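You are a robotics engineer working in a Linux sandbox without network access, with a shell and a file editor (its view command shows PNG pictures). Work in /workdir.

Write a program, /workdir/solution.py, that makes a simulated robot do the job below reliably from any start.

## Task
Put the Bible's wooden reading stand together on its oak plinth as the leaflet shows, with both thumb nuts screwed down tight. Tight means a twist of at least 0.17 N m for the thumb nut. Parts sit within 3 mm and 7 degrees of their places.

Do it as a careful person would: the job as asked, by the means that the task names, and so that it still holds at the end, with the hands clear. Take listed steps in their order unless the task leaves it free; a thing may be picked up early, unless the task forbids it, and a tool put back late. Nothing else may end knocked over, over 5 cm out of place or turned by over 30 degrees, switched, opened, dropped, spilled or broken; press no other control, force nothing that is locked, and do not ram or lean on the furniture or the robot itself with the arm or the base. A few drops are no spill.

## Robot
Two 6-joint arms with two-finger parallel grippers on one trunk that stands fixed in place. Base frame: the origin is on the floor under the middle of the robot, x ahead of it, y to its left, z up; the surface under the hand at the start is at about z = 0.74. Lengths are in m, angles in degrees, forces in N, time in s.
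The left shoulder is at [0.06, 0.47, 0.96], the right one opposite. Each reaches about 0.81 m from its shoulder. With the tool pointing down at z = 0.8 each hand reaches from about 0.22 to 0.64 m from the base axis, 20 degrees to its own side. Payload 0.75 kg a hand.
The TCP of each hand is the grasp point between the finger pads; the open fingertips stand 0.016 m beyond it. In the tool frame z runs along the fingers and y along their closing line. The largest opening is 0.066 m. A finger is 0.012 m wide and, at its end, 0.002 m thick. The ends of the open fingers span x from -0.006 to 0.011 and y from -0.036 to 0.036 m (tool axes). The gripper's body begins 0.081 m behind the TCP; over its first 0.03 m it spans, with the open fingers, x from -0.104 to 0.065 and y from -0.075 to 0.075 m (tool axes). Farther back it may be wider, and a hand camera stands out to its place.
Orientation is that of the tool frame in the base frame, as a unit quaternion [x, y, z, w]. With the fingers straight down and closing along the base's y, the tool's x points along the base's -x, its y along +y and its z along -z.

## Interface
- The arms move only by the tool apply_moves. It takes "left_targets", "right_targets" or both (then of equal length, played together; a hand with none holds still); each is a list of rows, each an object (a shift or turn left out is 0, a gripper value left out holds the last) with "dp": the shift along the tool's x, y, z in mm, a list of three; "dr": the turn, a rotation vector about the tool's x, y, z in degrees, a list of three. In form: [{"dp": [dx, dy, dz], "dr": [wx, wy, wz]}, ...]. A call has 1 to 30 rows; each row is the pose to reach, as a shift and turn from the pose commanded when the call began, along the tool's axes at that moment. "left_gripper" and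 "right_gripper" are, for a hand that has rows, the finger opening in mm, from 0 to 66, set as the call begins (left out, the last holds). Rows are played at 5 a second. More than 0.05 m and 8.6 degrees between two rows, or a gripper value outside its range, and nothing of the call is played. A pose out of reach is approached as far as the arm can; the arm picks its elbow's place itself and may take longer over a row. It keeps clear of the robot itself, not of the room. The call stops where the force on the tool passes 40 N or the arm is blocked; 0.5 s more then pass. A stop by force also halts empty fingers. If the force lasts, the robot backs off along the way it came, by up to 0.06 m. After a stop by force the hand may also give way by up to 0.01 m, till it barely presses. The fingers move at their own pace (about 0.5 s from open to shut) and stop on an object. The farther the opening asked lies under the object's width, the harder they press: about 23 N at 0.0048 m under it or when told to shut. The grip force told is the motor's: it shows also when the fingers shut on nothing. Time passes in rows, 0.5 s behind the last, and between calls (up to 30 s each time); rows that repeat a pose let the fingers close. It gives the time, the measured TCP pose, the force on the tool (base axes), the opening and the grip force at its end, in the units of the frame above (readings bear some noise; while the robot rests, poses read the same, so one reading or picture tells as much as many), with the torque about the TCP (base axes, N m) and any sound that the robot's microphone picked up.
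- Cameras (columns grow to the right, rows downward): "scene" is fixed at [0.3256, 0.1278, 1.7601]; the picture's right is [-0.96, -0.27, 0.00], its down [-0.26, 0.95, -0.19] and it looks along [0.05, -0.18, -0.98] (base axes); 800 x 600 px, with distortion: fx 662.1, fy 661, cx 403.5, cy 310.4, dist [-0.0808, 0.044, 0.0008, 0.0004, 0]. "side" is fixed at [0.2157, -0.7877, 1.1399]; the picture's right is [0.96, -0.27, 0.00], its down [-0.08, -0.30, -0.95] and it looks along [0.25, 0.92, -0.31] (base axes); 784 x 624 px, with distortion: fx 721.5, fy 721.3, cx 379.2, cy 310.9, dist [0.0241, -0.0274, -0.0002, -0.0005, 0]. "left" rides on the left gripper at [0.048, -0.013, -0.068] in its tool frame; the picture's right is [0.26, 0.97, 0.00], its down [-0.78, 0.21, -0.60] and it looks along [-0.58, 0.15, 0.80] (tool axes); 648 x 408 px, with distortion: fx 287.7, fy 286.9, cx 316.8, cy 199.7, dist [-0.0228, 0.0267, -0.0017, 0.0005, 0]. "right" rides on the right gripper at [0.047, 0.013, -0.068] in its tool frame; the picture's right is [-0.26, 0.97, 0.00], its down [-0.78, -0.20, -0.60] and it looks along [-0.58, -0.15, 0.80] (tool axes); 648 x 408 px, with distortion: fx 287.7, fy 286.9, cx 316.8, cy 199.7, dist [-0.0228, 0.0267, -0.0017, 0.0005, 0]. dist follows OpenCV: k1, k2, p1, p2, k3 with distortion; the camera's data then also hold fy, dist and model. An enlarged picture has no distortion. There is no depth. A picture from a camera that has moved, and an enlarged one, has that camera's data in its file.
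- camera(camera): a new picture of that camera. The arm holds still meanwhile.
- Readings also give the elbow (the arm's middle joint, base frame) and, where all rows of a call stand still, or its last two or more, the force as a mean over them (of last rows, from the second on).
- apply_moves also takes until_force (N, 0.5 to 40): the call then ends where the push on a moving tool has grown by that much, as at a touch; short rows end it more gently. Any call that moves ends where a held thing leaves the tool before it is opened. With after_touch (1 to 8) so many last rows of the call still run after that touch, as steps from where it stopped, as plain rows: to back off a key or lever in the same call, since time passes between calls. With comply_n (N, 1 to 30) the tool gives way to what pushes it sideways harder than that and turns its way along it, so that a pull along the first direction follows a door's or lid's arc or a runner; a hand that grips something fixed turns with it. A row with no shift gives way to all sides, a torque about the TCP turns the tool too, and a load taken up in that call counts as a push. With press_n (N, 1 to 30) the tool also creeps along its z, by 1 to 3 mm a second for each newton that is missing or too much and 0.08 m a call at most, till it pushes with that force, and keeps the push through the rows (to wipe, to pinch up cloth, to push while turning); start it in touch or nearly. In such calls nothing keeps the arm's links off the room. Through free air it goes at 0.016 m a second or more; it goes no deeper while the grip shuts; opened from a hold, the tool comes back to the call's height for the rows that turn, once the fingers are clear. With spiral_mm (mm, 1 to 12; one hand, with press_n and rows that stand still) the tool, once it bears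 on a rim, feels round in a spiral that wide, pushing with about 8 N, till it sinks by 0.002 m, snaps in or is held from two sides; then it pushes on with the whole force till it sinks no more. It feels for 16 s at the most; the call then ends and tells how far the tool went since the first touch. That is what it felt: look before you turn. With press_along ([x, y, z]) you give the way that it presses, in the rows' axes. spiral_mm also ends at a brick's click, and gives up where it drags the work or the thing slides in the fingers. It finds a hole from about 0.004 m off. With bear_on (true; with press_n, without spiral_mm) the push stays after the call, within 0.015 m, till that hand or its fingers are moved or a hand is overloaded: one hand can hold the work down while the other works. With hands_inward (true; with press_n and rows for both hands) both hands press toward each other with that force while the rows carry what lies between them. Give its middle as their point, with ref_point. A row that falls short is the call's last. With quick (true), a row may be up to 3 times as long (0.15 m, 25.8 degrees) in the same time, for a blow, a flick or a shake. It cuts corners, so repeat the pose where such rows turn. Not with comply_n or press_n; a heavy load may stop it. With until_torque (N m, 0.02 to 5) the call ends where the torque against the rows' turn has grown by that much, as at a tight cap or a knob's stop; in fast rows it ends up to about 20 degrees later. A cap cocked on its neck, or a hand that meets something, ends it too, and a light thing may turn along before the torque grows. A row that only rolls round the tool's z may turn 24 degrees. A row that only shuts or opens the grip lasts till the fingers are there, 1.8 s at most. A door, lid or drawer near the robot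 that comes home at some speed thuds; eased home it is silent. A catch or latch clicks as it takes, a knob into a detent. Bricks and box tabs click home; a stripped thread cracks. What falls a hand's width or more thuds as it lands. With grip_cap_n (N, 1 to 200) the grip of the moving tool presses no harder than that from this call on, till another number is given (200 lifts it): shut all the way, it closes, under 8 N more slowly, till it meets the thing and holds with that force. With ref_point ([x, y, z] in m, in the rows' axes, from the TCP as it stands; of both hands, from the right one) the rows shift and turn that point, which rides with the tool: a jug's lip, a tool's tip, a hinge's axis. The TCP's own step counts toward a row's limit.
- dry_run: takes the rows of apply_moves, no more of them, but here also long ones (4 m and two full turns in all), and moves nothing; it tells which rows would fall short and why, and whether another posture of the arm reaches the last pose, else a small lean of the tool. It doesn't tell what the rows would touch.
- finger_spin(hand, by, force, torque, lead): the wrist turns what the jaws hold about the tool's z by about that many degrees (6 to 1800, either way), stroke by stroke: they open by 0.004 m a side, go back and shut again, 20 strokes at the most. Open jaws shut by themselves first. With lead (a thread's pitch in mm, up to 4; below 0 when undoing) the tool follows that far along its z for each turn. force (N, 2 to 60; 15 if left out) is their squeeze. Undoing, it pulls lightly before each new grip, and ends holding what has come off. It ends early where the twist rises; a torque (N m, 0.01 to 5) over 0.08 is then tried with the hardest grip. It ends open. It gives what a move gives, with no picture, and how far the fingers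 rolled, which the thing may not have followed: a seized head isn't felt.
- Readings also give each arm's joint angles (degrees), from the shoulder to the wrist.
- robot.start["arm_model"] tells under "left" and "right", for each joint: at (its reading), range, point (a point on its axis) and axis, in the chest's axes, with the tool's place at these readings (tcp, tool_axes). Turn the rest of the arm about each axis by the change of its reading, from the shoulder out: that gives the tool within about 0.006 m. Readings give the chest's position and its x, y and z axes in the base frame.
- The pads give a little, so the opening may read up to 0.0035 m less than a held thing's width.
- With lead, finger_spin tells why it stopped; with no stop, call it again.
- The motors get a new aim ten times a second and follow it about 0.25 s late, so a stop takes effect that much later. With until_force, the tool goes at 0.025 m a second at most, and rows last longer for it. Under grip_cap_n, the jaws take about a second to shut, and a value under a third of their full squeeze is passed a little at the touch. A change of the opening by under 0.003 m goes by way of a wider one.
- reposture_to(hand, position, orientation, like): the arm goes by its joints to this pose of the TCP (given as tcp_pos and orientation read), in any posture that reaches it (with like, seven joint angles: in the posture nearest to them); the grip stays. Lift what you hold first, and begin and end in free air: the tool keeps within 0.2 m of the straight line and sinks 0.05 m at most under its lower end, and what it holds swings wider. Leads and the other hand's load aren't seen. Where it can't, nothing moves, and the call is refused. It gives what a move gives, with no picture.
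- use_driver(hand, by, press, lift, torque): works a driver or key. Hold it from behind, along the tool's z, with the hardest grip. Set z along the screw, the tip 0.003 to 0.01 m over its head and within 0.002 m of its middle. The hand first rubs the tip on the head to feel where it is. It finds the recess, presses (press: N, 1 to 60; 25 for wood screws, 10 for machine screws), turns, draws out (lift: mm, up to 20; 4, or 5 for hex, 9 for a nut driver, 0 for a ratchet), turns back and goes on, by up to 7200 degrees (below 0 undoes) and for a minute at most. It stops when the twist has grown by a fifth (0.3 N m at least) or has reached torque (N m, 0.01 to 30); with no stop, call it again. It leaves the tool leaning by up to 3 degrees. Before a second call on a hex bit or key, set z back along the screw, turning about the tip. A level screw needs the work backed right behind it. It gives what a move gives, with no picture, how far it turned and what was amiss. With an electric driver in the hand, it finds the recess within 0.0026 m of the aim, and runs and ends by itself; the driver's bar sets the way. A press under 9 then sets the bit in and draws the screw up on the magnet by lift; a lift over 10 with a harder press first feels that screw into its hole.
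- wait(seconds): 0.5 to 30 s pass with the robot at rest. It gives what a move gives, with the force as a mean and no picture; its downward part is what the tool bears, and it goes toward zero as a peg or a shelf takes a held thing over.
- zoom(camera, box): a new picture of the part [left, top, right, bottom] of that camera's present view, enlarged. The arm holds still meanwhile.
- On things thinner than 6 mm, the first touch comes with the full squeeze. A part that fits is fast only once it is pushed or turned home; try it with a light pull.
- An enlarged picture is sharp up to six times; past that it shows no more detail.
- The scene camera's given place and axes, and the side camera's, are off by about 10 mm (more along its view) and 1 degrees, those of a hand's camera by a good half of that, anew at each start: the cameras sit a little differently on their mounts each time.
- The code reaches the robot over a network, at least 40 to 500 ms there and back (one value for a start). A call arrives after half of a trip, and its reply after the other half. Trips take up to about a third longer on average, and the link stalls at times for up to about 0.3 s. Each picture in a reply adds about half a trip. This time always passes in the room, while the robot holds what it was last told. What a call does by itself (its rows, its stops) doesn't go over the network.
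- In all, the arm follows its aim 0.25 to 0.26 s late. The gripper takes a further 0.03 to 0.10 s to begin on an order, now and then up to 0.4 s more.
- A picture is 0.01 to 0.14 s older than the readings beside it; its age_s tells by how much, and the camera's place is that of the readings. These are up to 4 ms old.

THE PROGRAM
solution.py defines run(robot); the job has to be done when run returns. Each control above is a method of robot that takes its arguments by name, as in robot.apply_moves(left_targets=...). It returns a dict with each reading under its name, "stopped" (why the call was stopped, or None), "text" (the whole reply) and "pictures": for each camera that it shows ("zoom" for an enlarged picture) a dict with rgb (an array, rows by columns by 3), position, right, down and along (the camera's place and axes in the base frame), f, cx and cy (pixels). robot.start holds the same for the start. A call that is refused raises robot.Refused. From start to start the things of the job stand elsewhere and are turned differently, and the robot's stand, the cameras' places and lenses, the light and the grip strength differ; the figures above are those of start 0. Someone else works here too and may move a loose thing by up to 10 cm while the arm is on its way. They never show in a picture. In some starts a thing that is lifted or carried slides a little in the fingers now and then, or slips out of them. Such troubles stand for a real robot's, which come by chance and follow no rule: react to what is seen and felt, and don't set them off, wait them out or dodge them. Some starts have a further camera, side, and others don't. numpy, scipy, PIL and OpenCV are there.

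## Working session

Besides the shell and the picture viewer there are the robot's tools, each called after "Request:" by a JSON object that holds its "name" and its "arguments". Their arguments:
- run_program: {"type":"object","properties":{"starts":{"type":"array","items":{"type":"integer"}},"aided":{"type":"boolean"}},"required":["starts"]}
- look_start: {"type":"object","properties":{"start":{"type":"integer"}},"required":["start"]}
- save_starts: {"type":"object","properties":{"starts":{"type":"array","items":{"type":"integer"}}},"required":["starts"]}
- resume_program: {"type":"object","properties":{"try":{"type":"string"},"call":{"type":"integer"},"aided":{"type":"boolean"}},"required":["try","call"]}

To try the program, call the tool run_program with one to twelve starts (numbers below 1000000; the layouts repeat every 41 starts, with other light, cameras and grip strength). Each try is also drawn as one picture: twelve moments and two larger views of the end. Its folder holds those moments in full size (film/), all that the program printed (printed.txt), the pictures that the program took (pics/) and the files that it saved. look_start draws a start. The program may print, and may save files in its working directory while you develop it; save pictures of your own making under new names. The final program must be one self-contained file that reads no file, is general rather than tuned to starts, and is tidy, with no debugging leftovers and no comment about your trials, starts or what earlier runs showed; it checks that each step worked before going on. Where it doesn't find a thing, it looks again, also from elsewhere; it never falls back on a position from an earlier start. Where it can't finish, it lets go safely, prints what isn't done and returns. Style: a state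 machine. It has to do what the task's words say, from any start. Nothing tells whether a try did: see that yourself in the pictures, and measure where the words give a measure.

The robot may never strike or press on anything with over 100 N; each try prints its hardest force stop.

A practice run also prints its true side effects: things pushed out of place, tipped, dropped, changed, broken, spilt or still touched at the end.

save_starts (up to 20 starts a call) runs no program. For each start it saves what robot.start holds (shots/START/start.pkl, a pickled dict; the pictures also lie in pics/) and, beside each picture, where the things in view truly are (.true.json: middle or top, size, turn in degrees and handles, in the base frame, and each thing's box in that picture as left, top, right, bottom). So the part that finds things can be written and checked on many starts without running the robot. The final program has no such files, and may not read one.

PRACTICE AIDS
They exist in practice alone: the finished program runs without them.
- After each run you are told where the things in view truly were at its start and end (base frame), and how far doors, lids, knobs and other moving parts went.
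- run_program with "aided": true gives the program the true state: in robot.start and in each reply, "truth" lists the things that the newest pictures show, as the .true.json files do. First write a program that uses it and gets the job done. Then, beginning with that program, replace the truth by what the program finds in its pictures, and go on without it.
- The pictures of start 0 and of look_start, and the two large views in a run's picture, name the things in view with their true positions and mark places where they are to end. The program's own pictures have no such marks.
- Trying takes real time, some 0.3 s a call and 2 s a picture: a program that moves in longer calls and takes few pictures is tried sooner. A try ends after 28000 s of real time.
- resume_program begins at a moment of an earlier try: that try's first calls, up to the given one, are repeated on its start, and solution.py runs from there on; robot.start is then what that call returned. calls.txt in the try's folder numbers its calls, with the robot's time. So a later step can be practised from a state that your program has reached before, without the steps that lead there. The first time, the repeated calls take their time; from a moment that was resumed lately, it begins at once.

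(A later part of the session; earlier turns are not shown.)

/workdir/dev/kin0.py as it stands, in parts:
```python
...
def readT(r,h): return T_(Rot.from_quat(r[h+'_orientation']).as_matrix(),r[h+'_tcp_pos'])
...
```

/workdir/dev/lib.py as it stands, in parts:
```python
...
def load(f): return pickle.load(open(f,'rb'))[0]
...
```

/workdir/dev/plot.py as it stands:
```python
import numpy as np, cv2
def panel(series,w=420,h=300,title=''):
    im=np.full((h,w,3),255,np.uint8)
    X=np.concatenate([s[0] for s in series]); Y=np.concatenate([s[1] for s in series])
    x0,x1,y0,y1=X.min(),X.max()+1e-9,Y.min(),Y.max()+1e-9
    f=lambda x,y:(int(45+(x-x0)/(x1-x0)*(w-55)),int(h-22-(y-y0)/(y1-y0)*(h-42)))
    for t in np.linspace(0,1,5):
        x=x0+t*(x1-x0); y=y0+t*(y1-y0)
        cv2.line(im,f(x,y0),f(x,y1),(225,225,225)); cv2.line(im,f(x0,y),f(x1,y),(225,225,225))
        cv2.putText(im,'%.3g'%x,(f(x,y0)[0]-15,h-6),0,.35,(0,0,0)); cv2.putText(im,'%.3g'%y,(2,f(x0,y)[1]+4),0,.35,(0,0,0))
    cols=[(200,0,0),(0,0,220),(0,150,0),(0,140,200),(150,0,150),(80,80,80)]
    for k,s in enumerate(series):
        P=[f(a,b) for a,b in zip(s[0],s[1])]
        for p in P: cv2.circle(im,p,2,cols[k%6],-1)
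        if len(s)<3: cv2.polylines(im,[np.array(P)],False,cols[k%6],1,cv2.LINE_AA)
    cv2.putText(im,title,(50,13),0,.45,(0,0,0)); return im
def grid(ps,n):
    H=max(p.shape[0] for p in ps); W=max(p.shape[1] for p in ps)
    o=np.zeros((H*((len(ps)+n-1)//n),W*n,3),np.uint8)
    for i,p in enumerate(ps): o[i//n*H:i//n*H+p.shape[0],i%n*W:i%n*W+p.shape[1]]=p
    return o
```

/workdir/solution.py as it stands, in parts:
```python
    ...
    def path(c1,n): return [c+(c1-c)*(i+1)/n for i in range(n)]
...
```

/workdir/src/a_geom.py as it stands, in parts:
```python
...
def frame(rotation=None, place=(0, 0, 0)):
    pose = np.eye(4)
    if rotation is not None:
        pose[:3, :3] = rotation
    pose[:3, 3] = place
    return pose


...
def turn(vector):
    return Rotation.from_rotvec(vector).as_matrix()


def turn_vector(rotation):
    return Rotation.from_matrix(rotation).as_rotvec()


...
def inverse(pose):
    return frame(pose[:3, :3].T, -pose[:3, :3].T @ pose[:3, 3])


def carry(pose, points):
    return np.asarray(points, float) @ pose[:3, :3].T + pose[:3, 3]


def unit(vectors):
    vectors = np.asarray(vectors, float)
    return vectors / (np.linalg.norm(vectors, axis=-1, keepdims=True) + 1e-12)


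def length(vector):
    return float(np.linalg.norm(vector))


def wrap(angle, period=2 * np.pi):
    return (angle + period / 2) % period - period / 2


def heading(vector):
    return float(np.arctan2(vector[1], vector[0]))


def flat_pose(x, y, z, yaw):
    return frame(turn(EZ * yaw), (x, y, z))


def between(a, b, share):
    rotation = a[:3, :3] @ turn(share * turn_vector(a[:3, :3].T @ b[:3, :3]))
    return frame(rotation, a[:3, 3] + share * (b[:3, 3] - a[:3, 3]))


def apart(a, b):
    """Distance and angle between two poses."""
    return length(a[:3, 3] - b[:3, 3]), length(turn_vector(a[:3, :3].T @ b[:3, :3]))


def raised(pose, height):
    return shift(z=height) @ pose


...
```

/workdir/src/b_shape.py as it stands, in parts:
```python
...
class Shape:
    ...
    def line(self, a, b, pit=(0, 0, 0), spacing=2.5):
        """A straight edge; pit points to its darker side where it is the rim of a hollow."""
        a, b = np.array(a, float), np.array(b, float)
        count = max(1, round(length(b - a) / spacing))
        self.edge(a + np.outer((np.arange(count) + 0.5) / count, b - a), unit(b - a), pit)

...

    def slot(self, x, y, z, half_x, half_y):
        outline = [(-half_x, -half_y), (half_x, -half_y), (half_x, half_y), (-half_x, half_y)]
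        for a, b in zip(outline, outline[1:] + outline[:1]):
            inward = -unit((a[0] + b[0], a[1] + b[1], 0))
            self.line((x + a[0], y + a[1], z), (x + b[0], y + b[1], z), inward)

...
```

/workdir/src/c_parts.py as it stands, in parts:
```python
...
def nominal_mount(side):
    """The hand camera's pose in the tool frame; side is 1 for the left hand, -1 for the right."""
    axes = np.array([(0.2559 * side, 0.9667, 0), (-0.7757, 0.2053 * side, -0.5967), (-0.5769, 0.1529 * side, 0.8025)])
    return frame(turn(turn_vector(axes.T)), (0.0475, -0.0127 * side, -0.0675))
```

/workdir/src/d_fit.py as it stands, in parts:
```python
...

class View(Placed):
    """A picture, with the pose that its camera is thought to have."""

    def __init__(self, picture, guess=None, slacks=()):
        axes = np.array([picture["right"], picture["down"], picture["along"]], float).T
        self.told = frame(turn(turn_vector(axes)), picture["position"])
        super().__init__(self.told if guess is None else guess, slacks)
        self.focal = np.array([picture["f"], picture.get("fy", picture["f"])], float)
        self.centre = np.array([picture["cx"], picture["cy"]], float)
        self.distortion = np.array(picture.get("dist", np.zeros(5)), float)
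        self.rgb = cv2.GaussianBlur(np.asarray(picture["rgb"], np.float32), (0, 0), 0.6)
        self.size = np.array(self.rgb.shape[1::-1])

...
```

View /tmp/m.png

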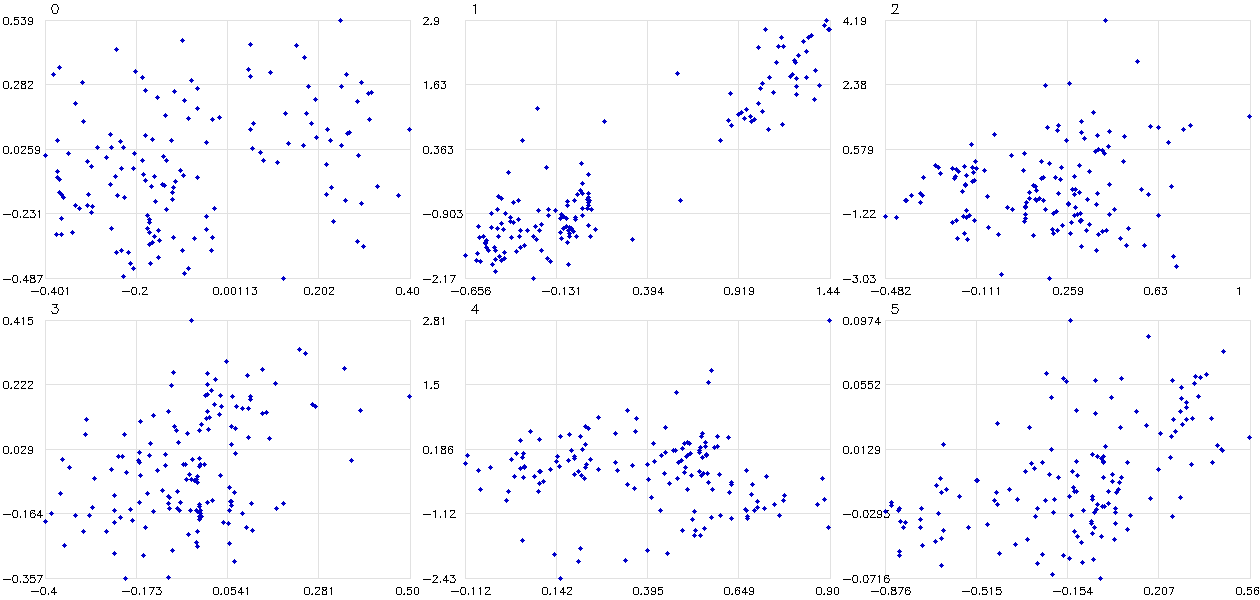

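```bash
cd /workdir; python3 - <<'E'
s=open('src/b_shape.py').read()
s=s.replace('''    def slot(self''','''    def plate(self, outline, half):
        """The edges of a (y, z) outline drawn out along x."""
        for a, b in zip(outline, outline[1:] + outline[:1]):
            self.line((-half, *a), (-half, *b))
            self.line((half, *a), (half, *b))
            self.line((-half, *a), (half, *a))

    def slot(self''')
open('src/b_shape.py','w').write(s)
E
cat > src/e_arm.py <<'E'


# -------------------------------------------------------------------- arms

TABLE = 0.74
UPPER_ARM, UPPER_BEND, FOREARM, HAND = 0.3059, 11.31 * DEG, 0.3, 0.2
LOWEST = np.array([-175, -104, 2, -175, -105, -175]) * DEG
HIGHEST = np.array([175, 70, 178, 175, 126, 175]) * DEG
# How far each soft joint hangs from its command, and how far friction holds it back.
SAG = np.array([0, 0.6, -0.3, -0.1, 0.9, 0]) * DEG
PLAY = np.array([0.1, 0.7, 0.25, 0.1, 0.15, 0.1]) * DEG
DOWN = np.diag([-1.0, 1.0, -1.0])
WIDE = 0.066


def about_y(angle):
    c, s = np.cos(angle), np.sin(angle)
    return np.array([[c, 0, s], [0, 1, 0], [-s, 0, c]])


def about_z(angle):
    c, s = np.cos(angle), np.sin(angle)
    return np.array([[c, -s, 0], [s, c, 0], [0, 0, 1]])


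class Arm:
    """One arm. Poses are true ones: its readings less the error that its camera has shown."""

    def __init__(self, robot, name):
        self.robot, self.name = robot, name
        self.side = 1 if name == "left" else -1
        self.shoulder = np.array([0.06, 0.47 * self.side, 0.96])
        self.mount = nominal_mount(self.side)
        self.twist, self.offset = np.eye(3), np.zeros(3)
        self.take(robot.start)
        self.forget_command()

    def take(self, reply):
        self.reply = reply
        rotation = Rotation.from_quat(reply[self.name + "_orientation"]).as_matrix()
        self.read = frame(rotation, reply[self.name + "_tcp_pos"])
        self.opening = reply[self.name + "_opening"]
        told = np.delete(reply[self.name + "_joint angles"], 2) * DEG
        self.joints = told + wrap(self.solve(self.read, np.sign(told[4]))[0] - told)

    def forget_command(self):
        self.command, self.trend = self.joints - SAG, np.zeros(6)

    @property
    def pose(self):
        return self.to_true(self.read)

    def to_true(self, read):
        return frame(self.twist @ read[:3, :3], read[:3, 3] + self.offset)

    def to_read(self, pose):
        return frame(self.twist.T @ pose[:3, :3], pose[:3, 3] - self.offset)

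    def seen_at(self, pose):
        self.twist = pose[:3, :3] @ self.read[:3, :3].T
        self.offset = pose[:3, 3] - self.read[:3, 3]

    def links(self, joints):
        """Elbow, wrist and the tool's read pose at these joint angles."""
        waist, shoulder, elbow, roll, pitch, tool = joints
        base = about_z(-self.side * waist)
        elbow_at = self.shoulder + UPPER_ARM * base @ about_y(shoulder + UPPER_BEND)[:, 2]
        rotation = base @ about_y(shoulder + elbow)
        wrist_at = elbow_at + FOREARM * rotation[:, 2]
        rotation = rotation @ about_z(-self.side * roll) @ about_y(pitch) @ about_z(-self.side * tool)
        return elbow_at, wrist_at, frame(rotation, wrist_at + HAND * rotation[:, 2])

    def solve(self, read, bend=1):
        """The joint angles for a read pose, and how much of the arm's length is to spare."""
        wrist = read[:3, 3] - HAND * read[:3, 2] - self.shoulder
        cosine = (wrist @ wrist - UPPER_ARM ** 2 - FOREARM ** 2) / (2 * UPPER_ARM * FOREARM)
        elbow = np.arccos(np.clip(cosine, -1, 1))
        upper = np.arctan2(np.hypot(*wrist[:2]), wrist[2]) - np.arctan2(
            FOREARM * np.sin(elbow), UPPER_ARM + FOREARM * np.cos(elbow))
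        rest = (about_z(heading(wrist)) @ about_y(upper + elbow)).T @ read[:3, :3]
        joints = np.array([-self.side * heading(wrist), upper - UPPER_BEND, elbow + UPPER_BEND,
                           -self.side * np.arctan2(bend * rest[1, 2], bend * rest[0, 2]),
                           bend * np.arccos(np.clip(rest[2, 2], -1, 1)),
                           -self.side * np.arctan2(bend * rest[2, 1], -bend * rest[2, 0])])
        return joints, UPPER_ARM + FOREARM - length(wrist)

    def joints_for(self, pose):
        return self.solve(self.to_read(pose))[0]

    def pose_at(self, joints):
        return self.to_true(self.links(joints)[2])

    def rows(self, commands):
        back = inverse(self.links(self.command)[2])
        steps = [back @ self.links(command)[2] for command in commands]
        return [{"dp": (step[:3, 3] / MM).tolist(), "dr": (turn_vector(step[:3, :3]) / DEG).tolist()}
                for step in steps]

    def play(self, path, learn=0.6, opening=None, **options):
        """Runs through up to 30 sets of joint angles, leading each joint by its friction."""
        commands, last = [], self.joints
        for joints in path:
            self.trend = np.clip(self.trend + (joints - last) / (0.15 * DEG), -1, 1)
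            commands.append(joints - SAG + self.trend * PLAY)
            last = joints
        if opening is not None:
            options[self.name + "_gripper"] = float(np.clip(opening / MM, 0, 66))
        reply = self.robot.apply_moves(**{self.name + "_targets": self.rows(commands)}, **options)
        self.take(reply)
        if reply["stopped"] or "press_n" in options:
            self.forget_command()
        else:
            self.command = commands[-1] - learn * np.clip(last - self.joints, -DEG, DEG)
        return reply["stopped"]

    def follow(self, path, pace=1.0, **options):
        """Goes through sets of joint angles in rows of a fitting size; tells why it was stopped."""
        rows, last = [], self.joints
        for joints in path:
            probes = [self.links(last + share * (joints - last))[2] for share in np.linspace(0, 1, 9)]
            size = max(max(d / 0.032, a / (6.5 * DEG)) for d, a in map(apart, probes, probes[1:]))
            count = max(1, int(np.ceil(8 * size / pace)))
            rows += [last + (joints - last) * (k + 1) / count for k in range(count)]
            last = joints
        rows.append(last)
        for k in range(0, len(rows), 30):
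            stopped = self.play(rows[k:k + 30], learn=0.4 if k + 30 >= len(rows) else 0, **options)
            if stopped:
                return stopped
        return None

    def straight(self, pose):
        distance, angle = apart(self.pose, pose)
        count = max(1, int(np.ceil(max(distance / 0.015, angle / (5 * DEG)))))
        return [self.joints_for(between(self.pose, pose, (k + 1) / count)) for k in range(count)]

    def move(self, pose, pace=0.5, **options):
        return self.follow(self.straight(pose), pace, **options)

    def grip(self, opening, **options):
        options[self.name + "_gripper"] = float(np.clip(opening / MM, 0, 66))
        self.take(self.robot.apply_moves(**{self.name + "_targets": [{}, {}]}, **options))

    def picture(self):
        reply = self.robot.camera(camera=self.name)
        self.take(reply)
        return reply["pictures"][self.name]
E
sed -i 's/\[a-e\]_/[a-h]_/' dev/lib.py
cat >> dev/lib.py <<'E'
def toolR(yaw=0,tilt=0,az=0):
    return turn(tilt*DEG*np.array([np.sin(az*DEG),-np.cos(az*DEG),0]))@about_z(yaw*DEG)@DOWN
def truth(r,name): return [t for t in r['truth'] if t['name']==name]
def tpose(t,foot=True): return flat_pose(*t['centre'][:2],t['foot_top_z'][0] if foot else t['centre'][2],t['yaw']*DEG)
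E
cat > dev/exp8.py <<'E'
import sys; sys.path.insert(0,'/workdir/dev')
from lib import *
def run(robot):
    R,L=Arm(robot,'right'),Arm(robot,'left'); rng=np.random.default_rng(1); data=[]
    P=np.array(truth(robot.start,'oak plinth')[0]['centre']); B=np.array(truth(robot.start,'parts block')[0]['centre']); C=np.array(truth(robot.start,'rail cradle')[0]['centre'])
    def snap(a):
        p=a.picture(); data.append(dict(h=a.name,p=p,read=a.read,q=a.joints,o=a.opening))
    L.follow([L.joints_for(frame(toolR(0),[.3,.5,1.02]))])
    for a in (R,L):
        a.follow([a.joints_for(frame(toolR(0),[.36,.2*a.side,.98]))])
        for o in(.066,.035,.014): a.grip(o); snap(a)
        a.grip(.066); n=0; poses=[]
        while len(poses)<22:
            c=(P+[-.06,0,0] if a is R else (B,C)[rng.integers(2)])+np.r_[rng.uniform(-.06,.06,2),0]
            Rm=toolR(rng.uniform(-100,100)-a.side*30,rng.uniform(0,50),rng.uniform(-50,50)-a.side*35)
            look=Rm@a.mount[:3,:3]@unit([0,-.3,1])
            if look[2]>-.4: continue
            z=rng.uniform(.83,.93) if a is R else rng.uniform(.915,.97)
            cam=Rm@a.mount[:3,3]; p=c+look*(z+cam[2]-c[2])/look[2]-cam
            T=frame(Rm,p); q,spare=a.solve(T)
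            low=carry(T,np.array([(x,y,zz) for x,y,zz in[(-112,0,-85),(65,0,-68),(0,75,-70),(0,-75,-70),(0,35,18),(0,-35,18)]])*MM)
            if spare<.012 or q[4]<.4 or np.abs(q[[3,5]]).max()>2.6 or low[:,2].min()<z-.045 or low[:,0].max()>max(P[0],B[0])+.07: continue
            poses.append(q)
        while poses:
            q=poses.pop(int(np.argmin([np.abs(x-a.joints).sum() for x in poses])))
            s=a.follow([q]); e=apart(a.read,a.links(q)[2]); snap(a); n+=1
            if s or n%6==0: print(a.name,s,round(e[0]*1000,1),round(e[1]/DEG,2))
        a.move(raised(a.pose,.05)); a.follow([a.joints_for(frame(toolR(0),[.3,.5*a.side,1.02]))])
    pickle.dump((data,robot.start['truth']),open('data.pkl','wb'))
E
cp dev/exp8.py solution.py; cd dev; python3 - <<'E'
from lib import *
class Rb: start=pickle.load(open('/workdir/shots/0/start.pkl','rb'))
for n in('left','right'):
    a=Arm(Rb,n); print(a.joints/DEG,apart(a.links(a.joints)[2],a.read))
E
```

```text
[42.401 14.397 84.916 -0.124 81.574 42.305] (2.482534153247273e-16, 2.297841221963971e-16)
[51.105 11.464 74.269 -0.149 95.179 50.864] (1.1102230246251565e-16, 4.987682928402518e-16)
```

Request:
{"name": "run_program", "arguments": {"starts": [0,8], "aided": true}}

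```text
start 0: the program crashed; ended at 7 s after 4 calls; force stops 0; side effects: none; picture: runs/011_start0/film.png
truly, at the start (base frame, m): oak plinth middle [0.511, -0.111, 0.762], turned -85.0 degrees; notched side middle [0.531, 0.181, 0.816], turned -82.0 degrees; page peg middle [0.493, 0.241, 0.775], turned -82.0 degrees; notched side middle [0.539, 0.121, 0.816], turned -82.0 degrees; page peg middle [0.549, 0.249, 0.775], turned -82.0 degrees; round rail middle [0.294, 0.161, 0.76], turned -101.0 degrees; round rail middle [0.341, 0.152, 0.76], turned -101.0 degrees; round rail middle [0.388, 0.143, 0.76], turned -101.0 degrees; ledge bar middle [0.362, -0.109, 0.747], turned -92.0 degrees; thumb nut middle [0.283, -0.003, 0.747], turned 46.0 degrees; thumb nut middle [0.276, -0.184, 0.747], turned 6.0 degrees; rail cradle middle [0.341, 0.152, 0.75], turned -101.0 degrees; parts block middle [0.529, 0.185, 0.749], turned -82.0 degrees; pillar middle [0.454, 0.359, 0.786], turned -90.0 degrees; wash basin middle [0.377, 0.359, 0.757], turned -90.0 degrees; pillar middle [0.498, 0.359, 0.786], turned -90.0 degrees
truly, at the end (base frame, m): oak plinth middle [0.511, -0.111, 0.762], turned -85.0 degrees; notched side middle [0.531, 0.181, 0.816], turned -82.0 degrees; page peg middle [0.493, 0.241, 0.775], turned -82.0 degrees; notched side middle [0.539, 0.121, 0.816], turned -82.0 degrees; page peg middle [0.549, 0.249, 0.775], turned -82.0 degrees; round rail middle [0.294, 0.161, 0.76], turned -101.0 degrees; round rail middle [0.341, 0.152, 0.76], turned -101.0 degrees; round rail middle [0.388, 0.143, 0.76], turned -101.0 degrees; ledge bar middle [0.362, -0.109, 0.747], turned -92.0 degrees; thumb nut middle [0.283, -0.003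, 0.747], turned 46.0 degrees; thumb nut middle [0.276, -0.184, 0.747], turned 6.0 degrees; lampstand middle [0.34, 0.49, 0.767], turned -84.0 degrees; bread table middle [0.34, 0.56, 0.758], turned -94.0 degrees; basin foot middle [0.34, 0.425, 0.754], turned -90.0 degrees; bronze altar middle [0.303, 0.359, 0.758], turned -97.0 degrees; wash basin middle [0.377, 0.359, 0.757], turned -90.0 degrees
Traceback (most recent call last):
  File "solution.py", line 11, in run
    for o in(.066,.035,.014): a.grip(o); snap(a)
                                         ~~~~^^^
  File "solution.py", line 7, in snap
    p=a.picture(); data.append(dict(h=a.name,p=p,read=a.read,q=a.joints,o=a.opening))
  File "<string>", line 626, in picture
  File "<string>", line 520, in take
KeyError: 'right_orientation'

start 8: the program crashed; ended at 0 s after 0 calls; force stops 0; side effects: none; picture: runs/011_start8/film.png
truly, at the start (base frame, m): oak plinth middle [0.561, -0.141, 0.762], turned -82.0 degrees; notched side middle [0.579, 0.103, 0.816], turned -84.0 degrees; page peg middle [0.543, 0.165, 0.775], turned -84.0 degrees; notched side middle [0.585, 0.044, 0.816], turned -84.0 degrees; page peg middle [0.599, 0.171, 0.775], turned -84.0 degrees; round rail middle [0.366, 0.164, 0.76], turned -104.0 degrees; round rail middle [0.412, 0.153, 0.76], turned -104.0 degrees; round rail middle [0.459, 0.141, 0.76], turned -104.0 degrees; ledge bar middle [0.414, -0.114, 0.747], turned -90.0 degrees; thumb nut middle [0.33, -0.128, 0.747], turned -118.0 degrees; thumb nut middle [0.335, -0.236, 0.747], turned 145.0 degrees; rail cradle middle [0.412, 0.153, 0.75], turned -104.0 degrees; bronze altar middle [0.353, 0.359, 0.758], turned -97.0 degrees; wash basin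 middle [0.427, 0.359, 0.757], turned -90.0 degrees; basin rest middle [0.427, 0.359, 0.747], turned -90.0 degrees; pillar middle [0.504, 0.359, 0.786], turned -90.0 degrees
truly, at the end (base frame, m): oak plinth middle [0.561, -0.141, 0.762], turned -82.0 degrees; notched side middle [0.579, 0.103, 0.816], turned -84.0 degrees; page peg middle [0.543, 0.165, 0.775], turned -84.0 degrees; notched side middle [0.585, 0.044, 0.816], turned -84.0 degrees; page peg middle [0.599, 0.171, 0.775], turned -84.0 degrees; round rail middle [0.366, 0.164, 0.76], turned -104.0 degrees; round rail middle [0.412, 0.153, 0.76], turned -104.0 degrees; round rail middle [0.459, 0.141, 0.76], turned -104.0 degrees; ledge bar middle [0.414, -0.114, 0.747], turned -90.0 degrees; thumb nut middle [0.33, -0.128, 0.747], turned -118.0 degrees; thumb nut middle [0.335, -0.236, 0.747], turned 145.0 degrees; rail cradle middle [0.412, 0.153, 0.75], turned -104.0 degrees; bronze altar middle [0.353, 0.359, 0.758], turned -97.0 degrees; wash basin middle [0.427, 0.359, 0.757], turned -90.0 degrees; basin rest middle [0.427, 0.359, 0.747], turned -90.0 degrees; pillar middle [0.504, 0.359, 0.786], turned -90.0 degrees
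Traceback (most recent call last):
  File "solution.py", line 5, in run
    P=np.array(truth(robot.start,'oak plinth')[0]['centre']); B=np.array(truth(robot.start,'parts block')[0]['centre']); C=np.array(truth(robot.start,'rail cradle')[0]['centre'])
                                                                         ~~~~~~~~~~~~~~~~~~~~~~~~~~~~~~~~^^^
IndexError: list index out of range
```

```bash
cd /workdir; cd dev; python3 - <<'E'
from lib import *
import kin0
M={'left':[],'right':[]}
for s in range(40):
    r=pickle.load(open(f'/workdir/shots/{s}/start.pkl','rb'))
    for h,sd in(('left',1),('right',-1)):
        D=inverse(nominal_mount(sd))@inverse(kin0.readT(r,h))@View(r['pictures'][h]).told
        M[h].append(np.r_[D[:3,3]*1000,turn_vector(D[:3,:3])/DEG])
for h in M: print(h,np.mean(M[h],0),np.std(M[h],0))
print({k:v for k,v in r['pictures']['left'].items() if k!='rgb'})
print([ (s,len(pickle.load(open(f'/workdir/shots/{s}/start.pkl','rb'))['pictures'])) for s in range(0,40,8)])
E
cd ..; python3 - <<'E'
s=open('src/e_arm.py').read()
s=s.replace('''        reply = self.robot.camera(camera=self.name)
        self.take(reply)
        return reply["pictures"][self.name]
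''','''        """A picture of the hand's camera, whose place also tells where the arm has crept to."""
        picture = self.robot.camera(camera=self.name)["pictures"][self.name]
        self.read = camera_pose(picture) @ inverse(nominal_mount(self.side))
        self.joints = self.joints + wrap(self.solve(self.read, np.sign(self.joints[4]))[0] - self.joints)
        return picture
''')
open('src/e_arm.py','w').write(s)
s=open('src/d_fit.py').read()
s=s.replace('''        axes = np.array([picture["right"], picture["down"], picture["along"]], float).T
        self.told = frame(turn(turn_vector(axes)), picture["position"])
''','''        self.told = camera_pose(picture)
''')
s=s.replace('''class View(Placed):''','''def camera_pose(picture):
    axes = np.array([picture["right"], picture["down"], picture["along"]], float).T
    return frame(turn(turn_vector(axes)), picture["position"])


class View(Placed):''')
open('src/d_fit.py','w').write(s)
s=open('dev/exp8.py').read()
s=s.replace("B=np.array(truth(robot.start,'parts block')[0]['centre'])","B=np.mean([t['centre'] for t in truth(robot.start,'notched side')+truth(robot.start,'page peg')],0)")
open('dev/exp8.py','w').write(s)
E
cp dev/exp8.py solution.py
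```

```text
left [ 0.079  0.17   0.062  0.017  0.021 -0.012] [0.352 0.325 0.584 0.045 0.078 0.063]
right [-0.131 -0.125  0.26   0.027 -0.015  0.022] [0.261 0.214 0.665 0.063 0.067 0.055]
{'position': array([0.387, 0.338, 1.06 ]), 'right': array([-0.253,  0.968,  0.009]), 'down': array([0.784, 0.199, 0.587]), 'along': array([ 0.566,  0.156, -0.809]), 'f': 287.7, 'cx': 316.8, 'cy': 199.7, 'fy': 286.9, 'dist': array([-0.023,  0.027, -0.002,  0.001,  0.   ]), 'model': 'radial', 'age_s': 0.11}
[(0, 4), (8, 4), (16, 4), (24, 4), (32, 4)]
```

Request:
{"name": "run_program", "arguments": {"starts": [0,8], "aided": true}}

```text
start 0: the program ran to its end; ended at 141 s after 109 calls; force stops 0; side effects: none; picture: runs/012_start0/film.png
truly, at the start (base frame, m): oak plinth middle [0.511, -0.111, 0.762], turned -85.0 degrees; notched side middle [0.531, 0.181, 0.816], turned -82.0 degrees; page peg middle [0.493, 0.241, 0.775], turned -82.0 degrees; notched side middle [0.539, 0.121, 0.816], turned -82.0 degrees; page peg middle [0.549, 0.249, 0.775], turned -82.0 degrees; round rail middle [0.294, 0.161, 0.76], turned -101.0 degrees; round rail middle [0.341, 0.152, 0.76], turned -101.0 degrees; round rail middle [0.388, 0.143, 0.76], turned -101.0 degrees; ledge bar middle [0.362, -0.109, 0.747], turned -92.0 degrees; thumb nut middle [0.283, -0.003, 0.747], turned 46.0 degrees; thumb nut middle [0.276, -0.184, 0.747], turned 6.0 degrees; rail cradle middle [0.341, 0.152, 0.75], turned -101.0 degrees; parts block middle [0.529, 0.185, 0.749], turned -82.0 degrees; pillar middle [0.454, 0.359, 0.786], turned -90.0 degrees; wash basin middle [0.377, 0.359, 0.757], turned -90.0 degrees; pillar middle [0.498, 0.359, 0.786], turned -90.0 degrees
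truly, at the end (base frame, m): oak plinth middle [0.511, -0.111, 0.762], turned -85.0 degrees; notched side middle [0.531, 0.181, 0.816], turned -82.0 degrees; page peg middle [0.493, 0.241, 0.775], turned -82.0 degrees; notched side middle [0.539, 0.121, 0.816], turned -82.0 degrees; page peg middle [0.549, 0.249, 0.775], turned -82.0 degrees; round rail middle [0.294, 0.161, 0.76], turned -101.0 degrees; round rail middle [0.341, 0.152, 0.76], turned -101.0 degrees; round rail middle [0.388, 0.143, 0.76], turned -101.0 degrees; ledge bar middle [0.362, -0.109, 0.747], turned -92.0 degrees; thumb nut middle [0.283, -0.003, 0.747], turned 46.0 degrees; thumb nut middle [0.276, -0.184, 0.747], turned 6.0 degrees; lampstand middle [0.34, 0.49, 0.767], turned -84.0 degrees; bread table middle [0.34, 0.56, 0.758], turned -94.0 degrees; basin foot middle [0.34, 0.425, 0.754], turned -90.0 degrees; bronze altar middle [0.303, 0.359, 0.758], turned -97.0 degrees; wash basin middle [0.377, 0.359, 0.757], turned -90.0 degrees
right None 2.8 0.43
right None 1.3 0.3
right None 2.0 0.4
left None 3.1 0.41
left None 4.1 0.89
left None 6.4 0.65

start 8: the program ran to its end; ended at 170 s after 109 calls; force stops 0; side effects: none; picture: runs/012_start8/film.png
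truly, at the start (base frame, m): oak plinth middle [0.561, -0.141, 0.762], turned -82.0 degrees; notched side middle [0.579, 0.103, 0.816], turned -84.0 degrees; page peg middle [0.543, 0.165, 0.775], turned -84.0 degrees; notched side middle [0.585, 0.044, 0.816], turned -84.0 degrees; page peg middle [0.599, 0.171, 0.775], turned -84.0 degrees; round rail middle [0.366, 0.164, 0.76], turned -104.0 degrees; round rail middle [0.412, 0.153, 0.76], turned -104.0 degrees; round rail middle [0.459, 0.141, 0.76], turned -104.0 degrees; ledge bar middle [0.414, -0.114, 0.747], turned -90.0 degrees; thumb nut middle [0.33, -0.128, 0.747], turned -118.0 degrees; thumb nut middle [0.335, -0.236, 0.747], turned 145.0 degrees; rail cradle middle [0.412, 0.153, 0.75], turned -104.0 degrees; bronze altar middle [0.353, 0.359, 0.758], turned -97.0 degrees; wash basin middle [0.427, 0.359, 0.757], turned -90.0 degrees; basin rest middle [0.427, 0.359, 0.747], turned -90.0 degrees; pillar middle [0.504, 0.359, 0.786], turned -90.0 degrees
truly, at the end (base frame, m): oak plinth middle [0.561, -0.141, 0.762], turned -82.0 degrees; notched side middle [0.579, 0.103, 0.816], turned -84.0 degrees; page peg middle [0.543, 0.165, 0.775], turned -84.0 degrees; notched side middle [0.585, 0.044, 0.816], turned -84.0 degrees; page peg middle [0.599, 0.171, 0.775], turned -84.0 degrees; round rail middle [0.366, 0.164, 0.76], turned -104.0 degrees; round rail middle [0.412, 0.153, 0.76], turned -104.0 degrees; round rail middle [0.459, 0.141, 0.76], turned -104.0 degrees; ledge bar middle [0.414, -0.114, 0.747], turned -90.0 degrees; thumb nut middle [0.33, -0.128, 0.747], turned -118.0 degrees; thumb nut middle [0.335, -0.236, 0.747], turned 145.0 degrees; lampstand middle [0.39, 0.49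, 0.767], turned -84.0 degrees; bread table middle [0.39, 0.56, 0.758], turned -94.0 degrees; basin foot middle [0.39, 0.425, 0.754], turned -90.0 degrees; bronze altar middle [0.353, 0.359, 0.758], turned -97.0 degrees; wash basin middle [0.427, 0.359, 0.757], turned -90.0 degrees
right None 2.5 0.46
right None 2.5 0.6
right None 1.2 0.43
left None 2.6 0.23
left None 5.2 1.19
left None 4.5 0.51
```

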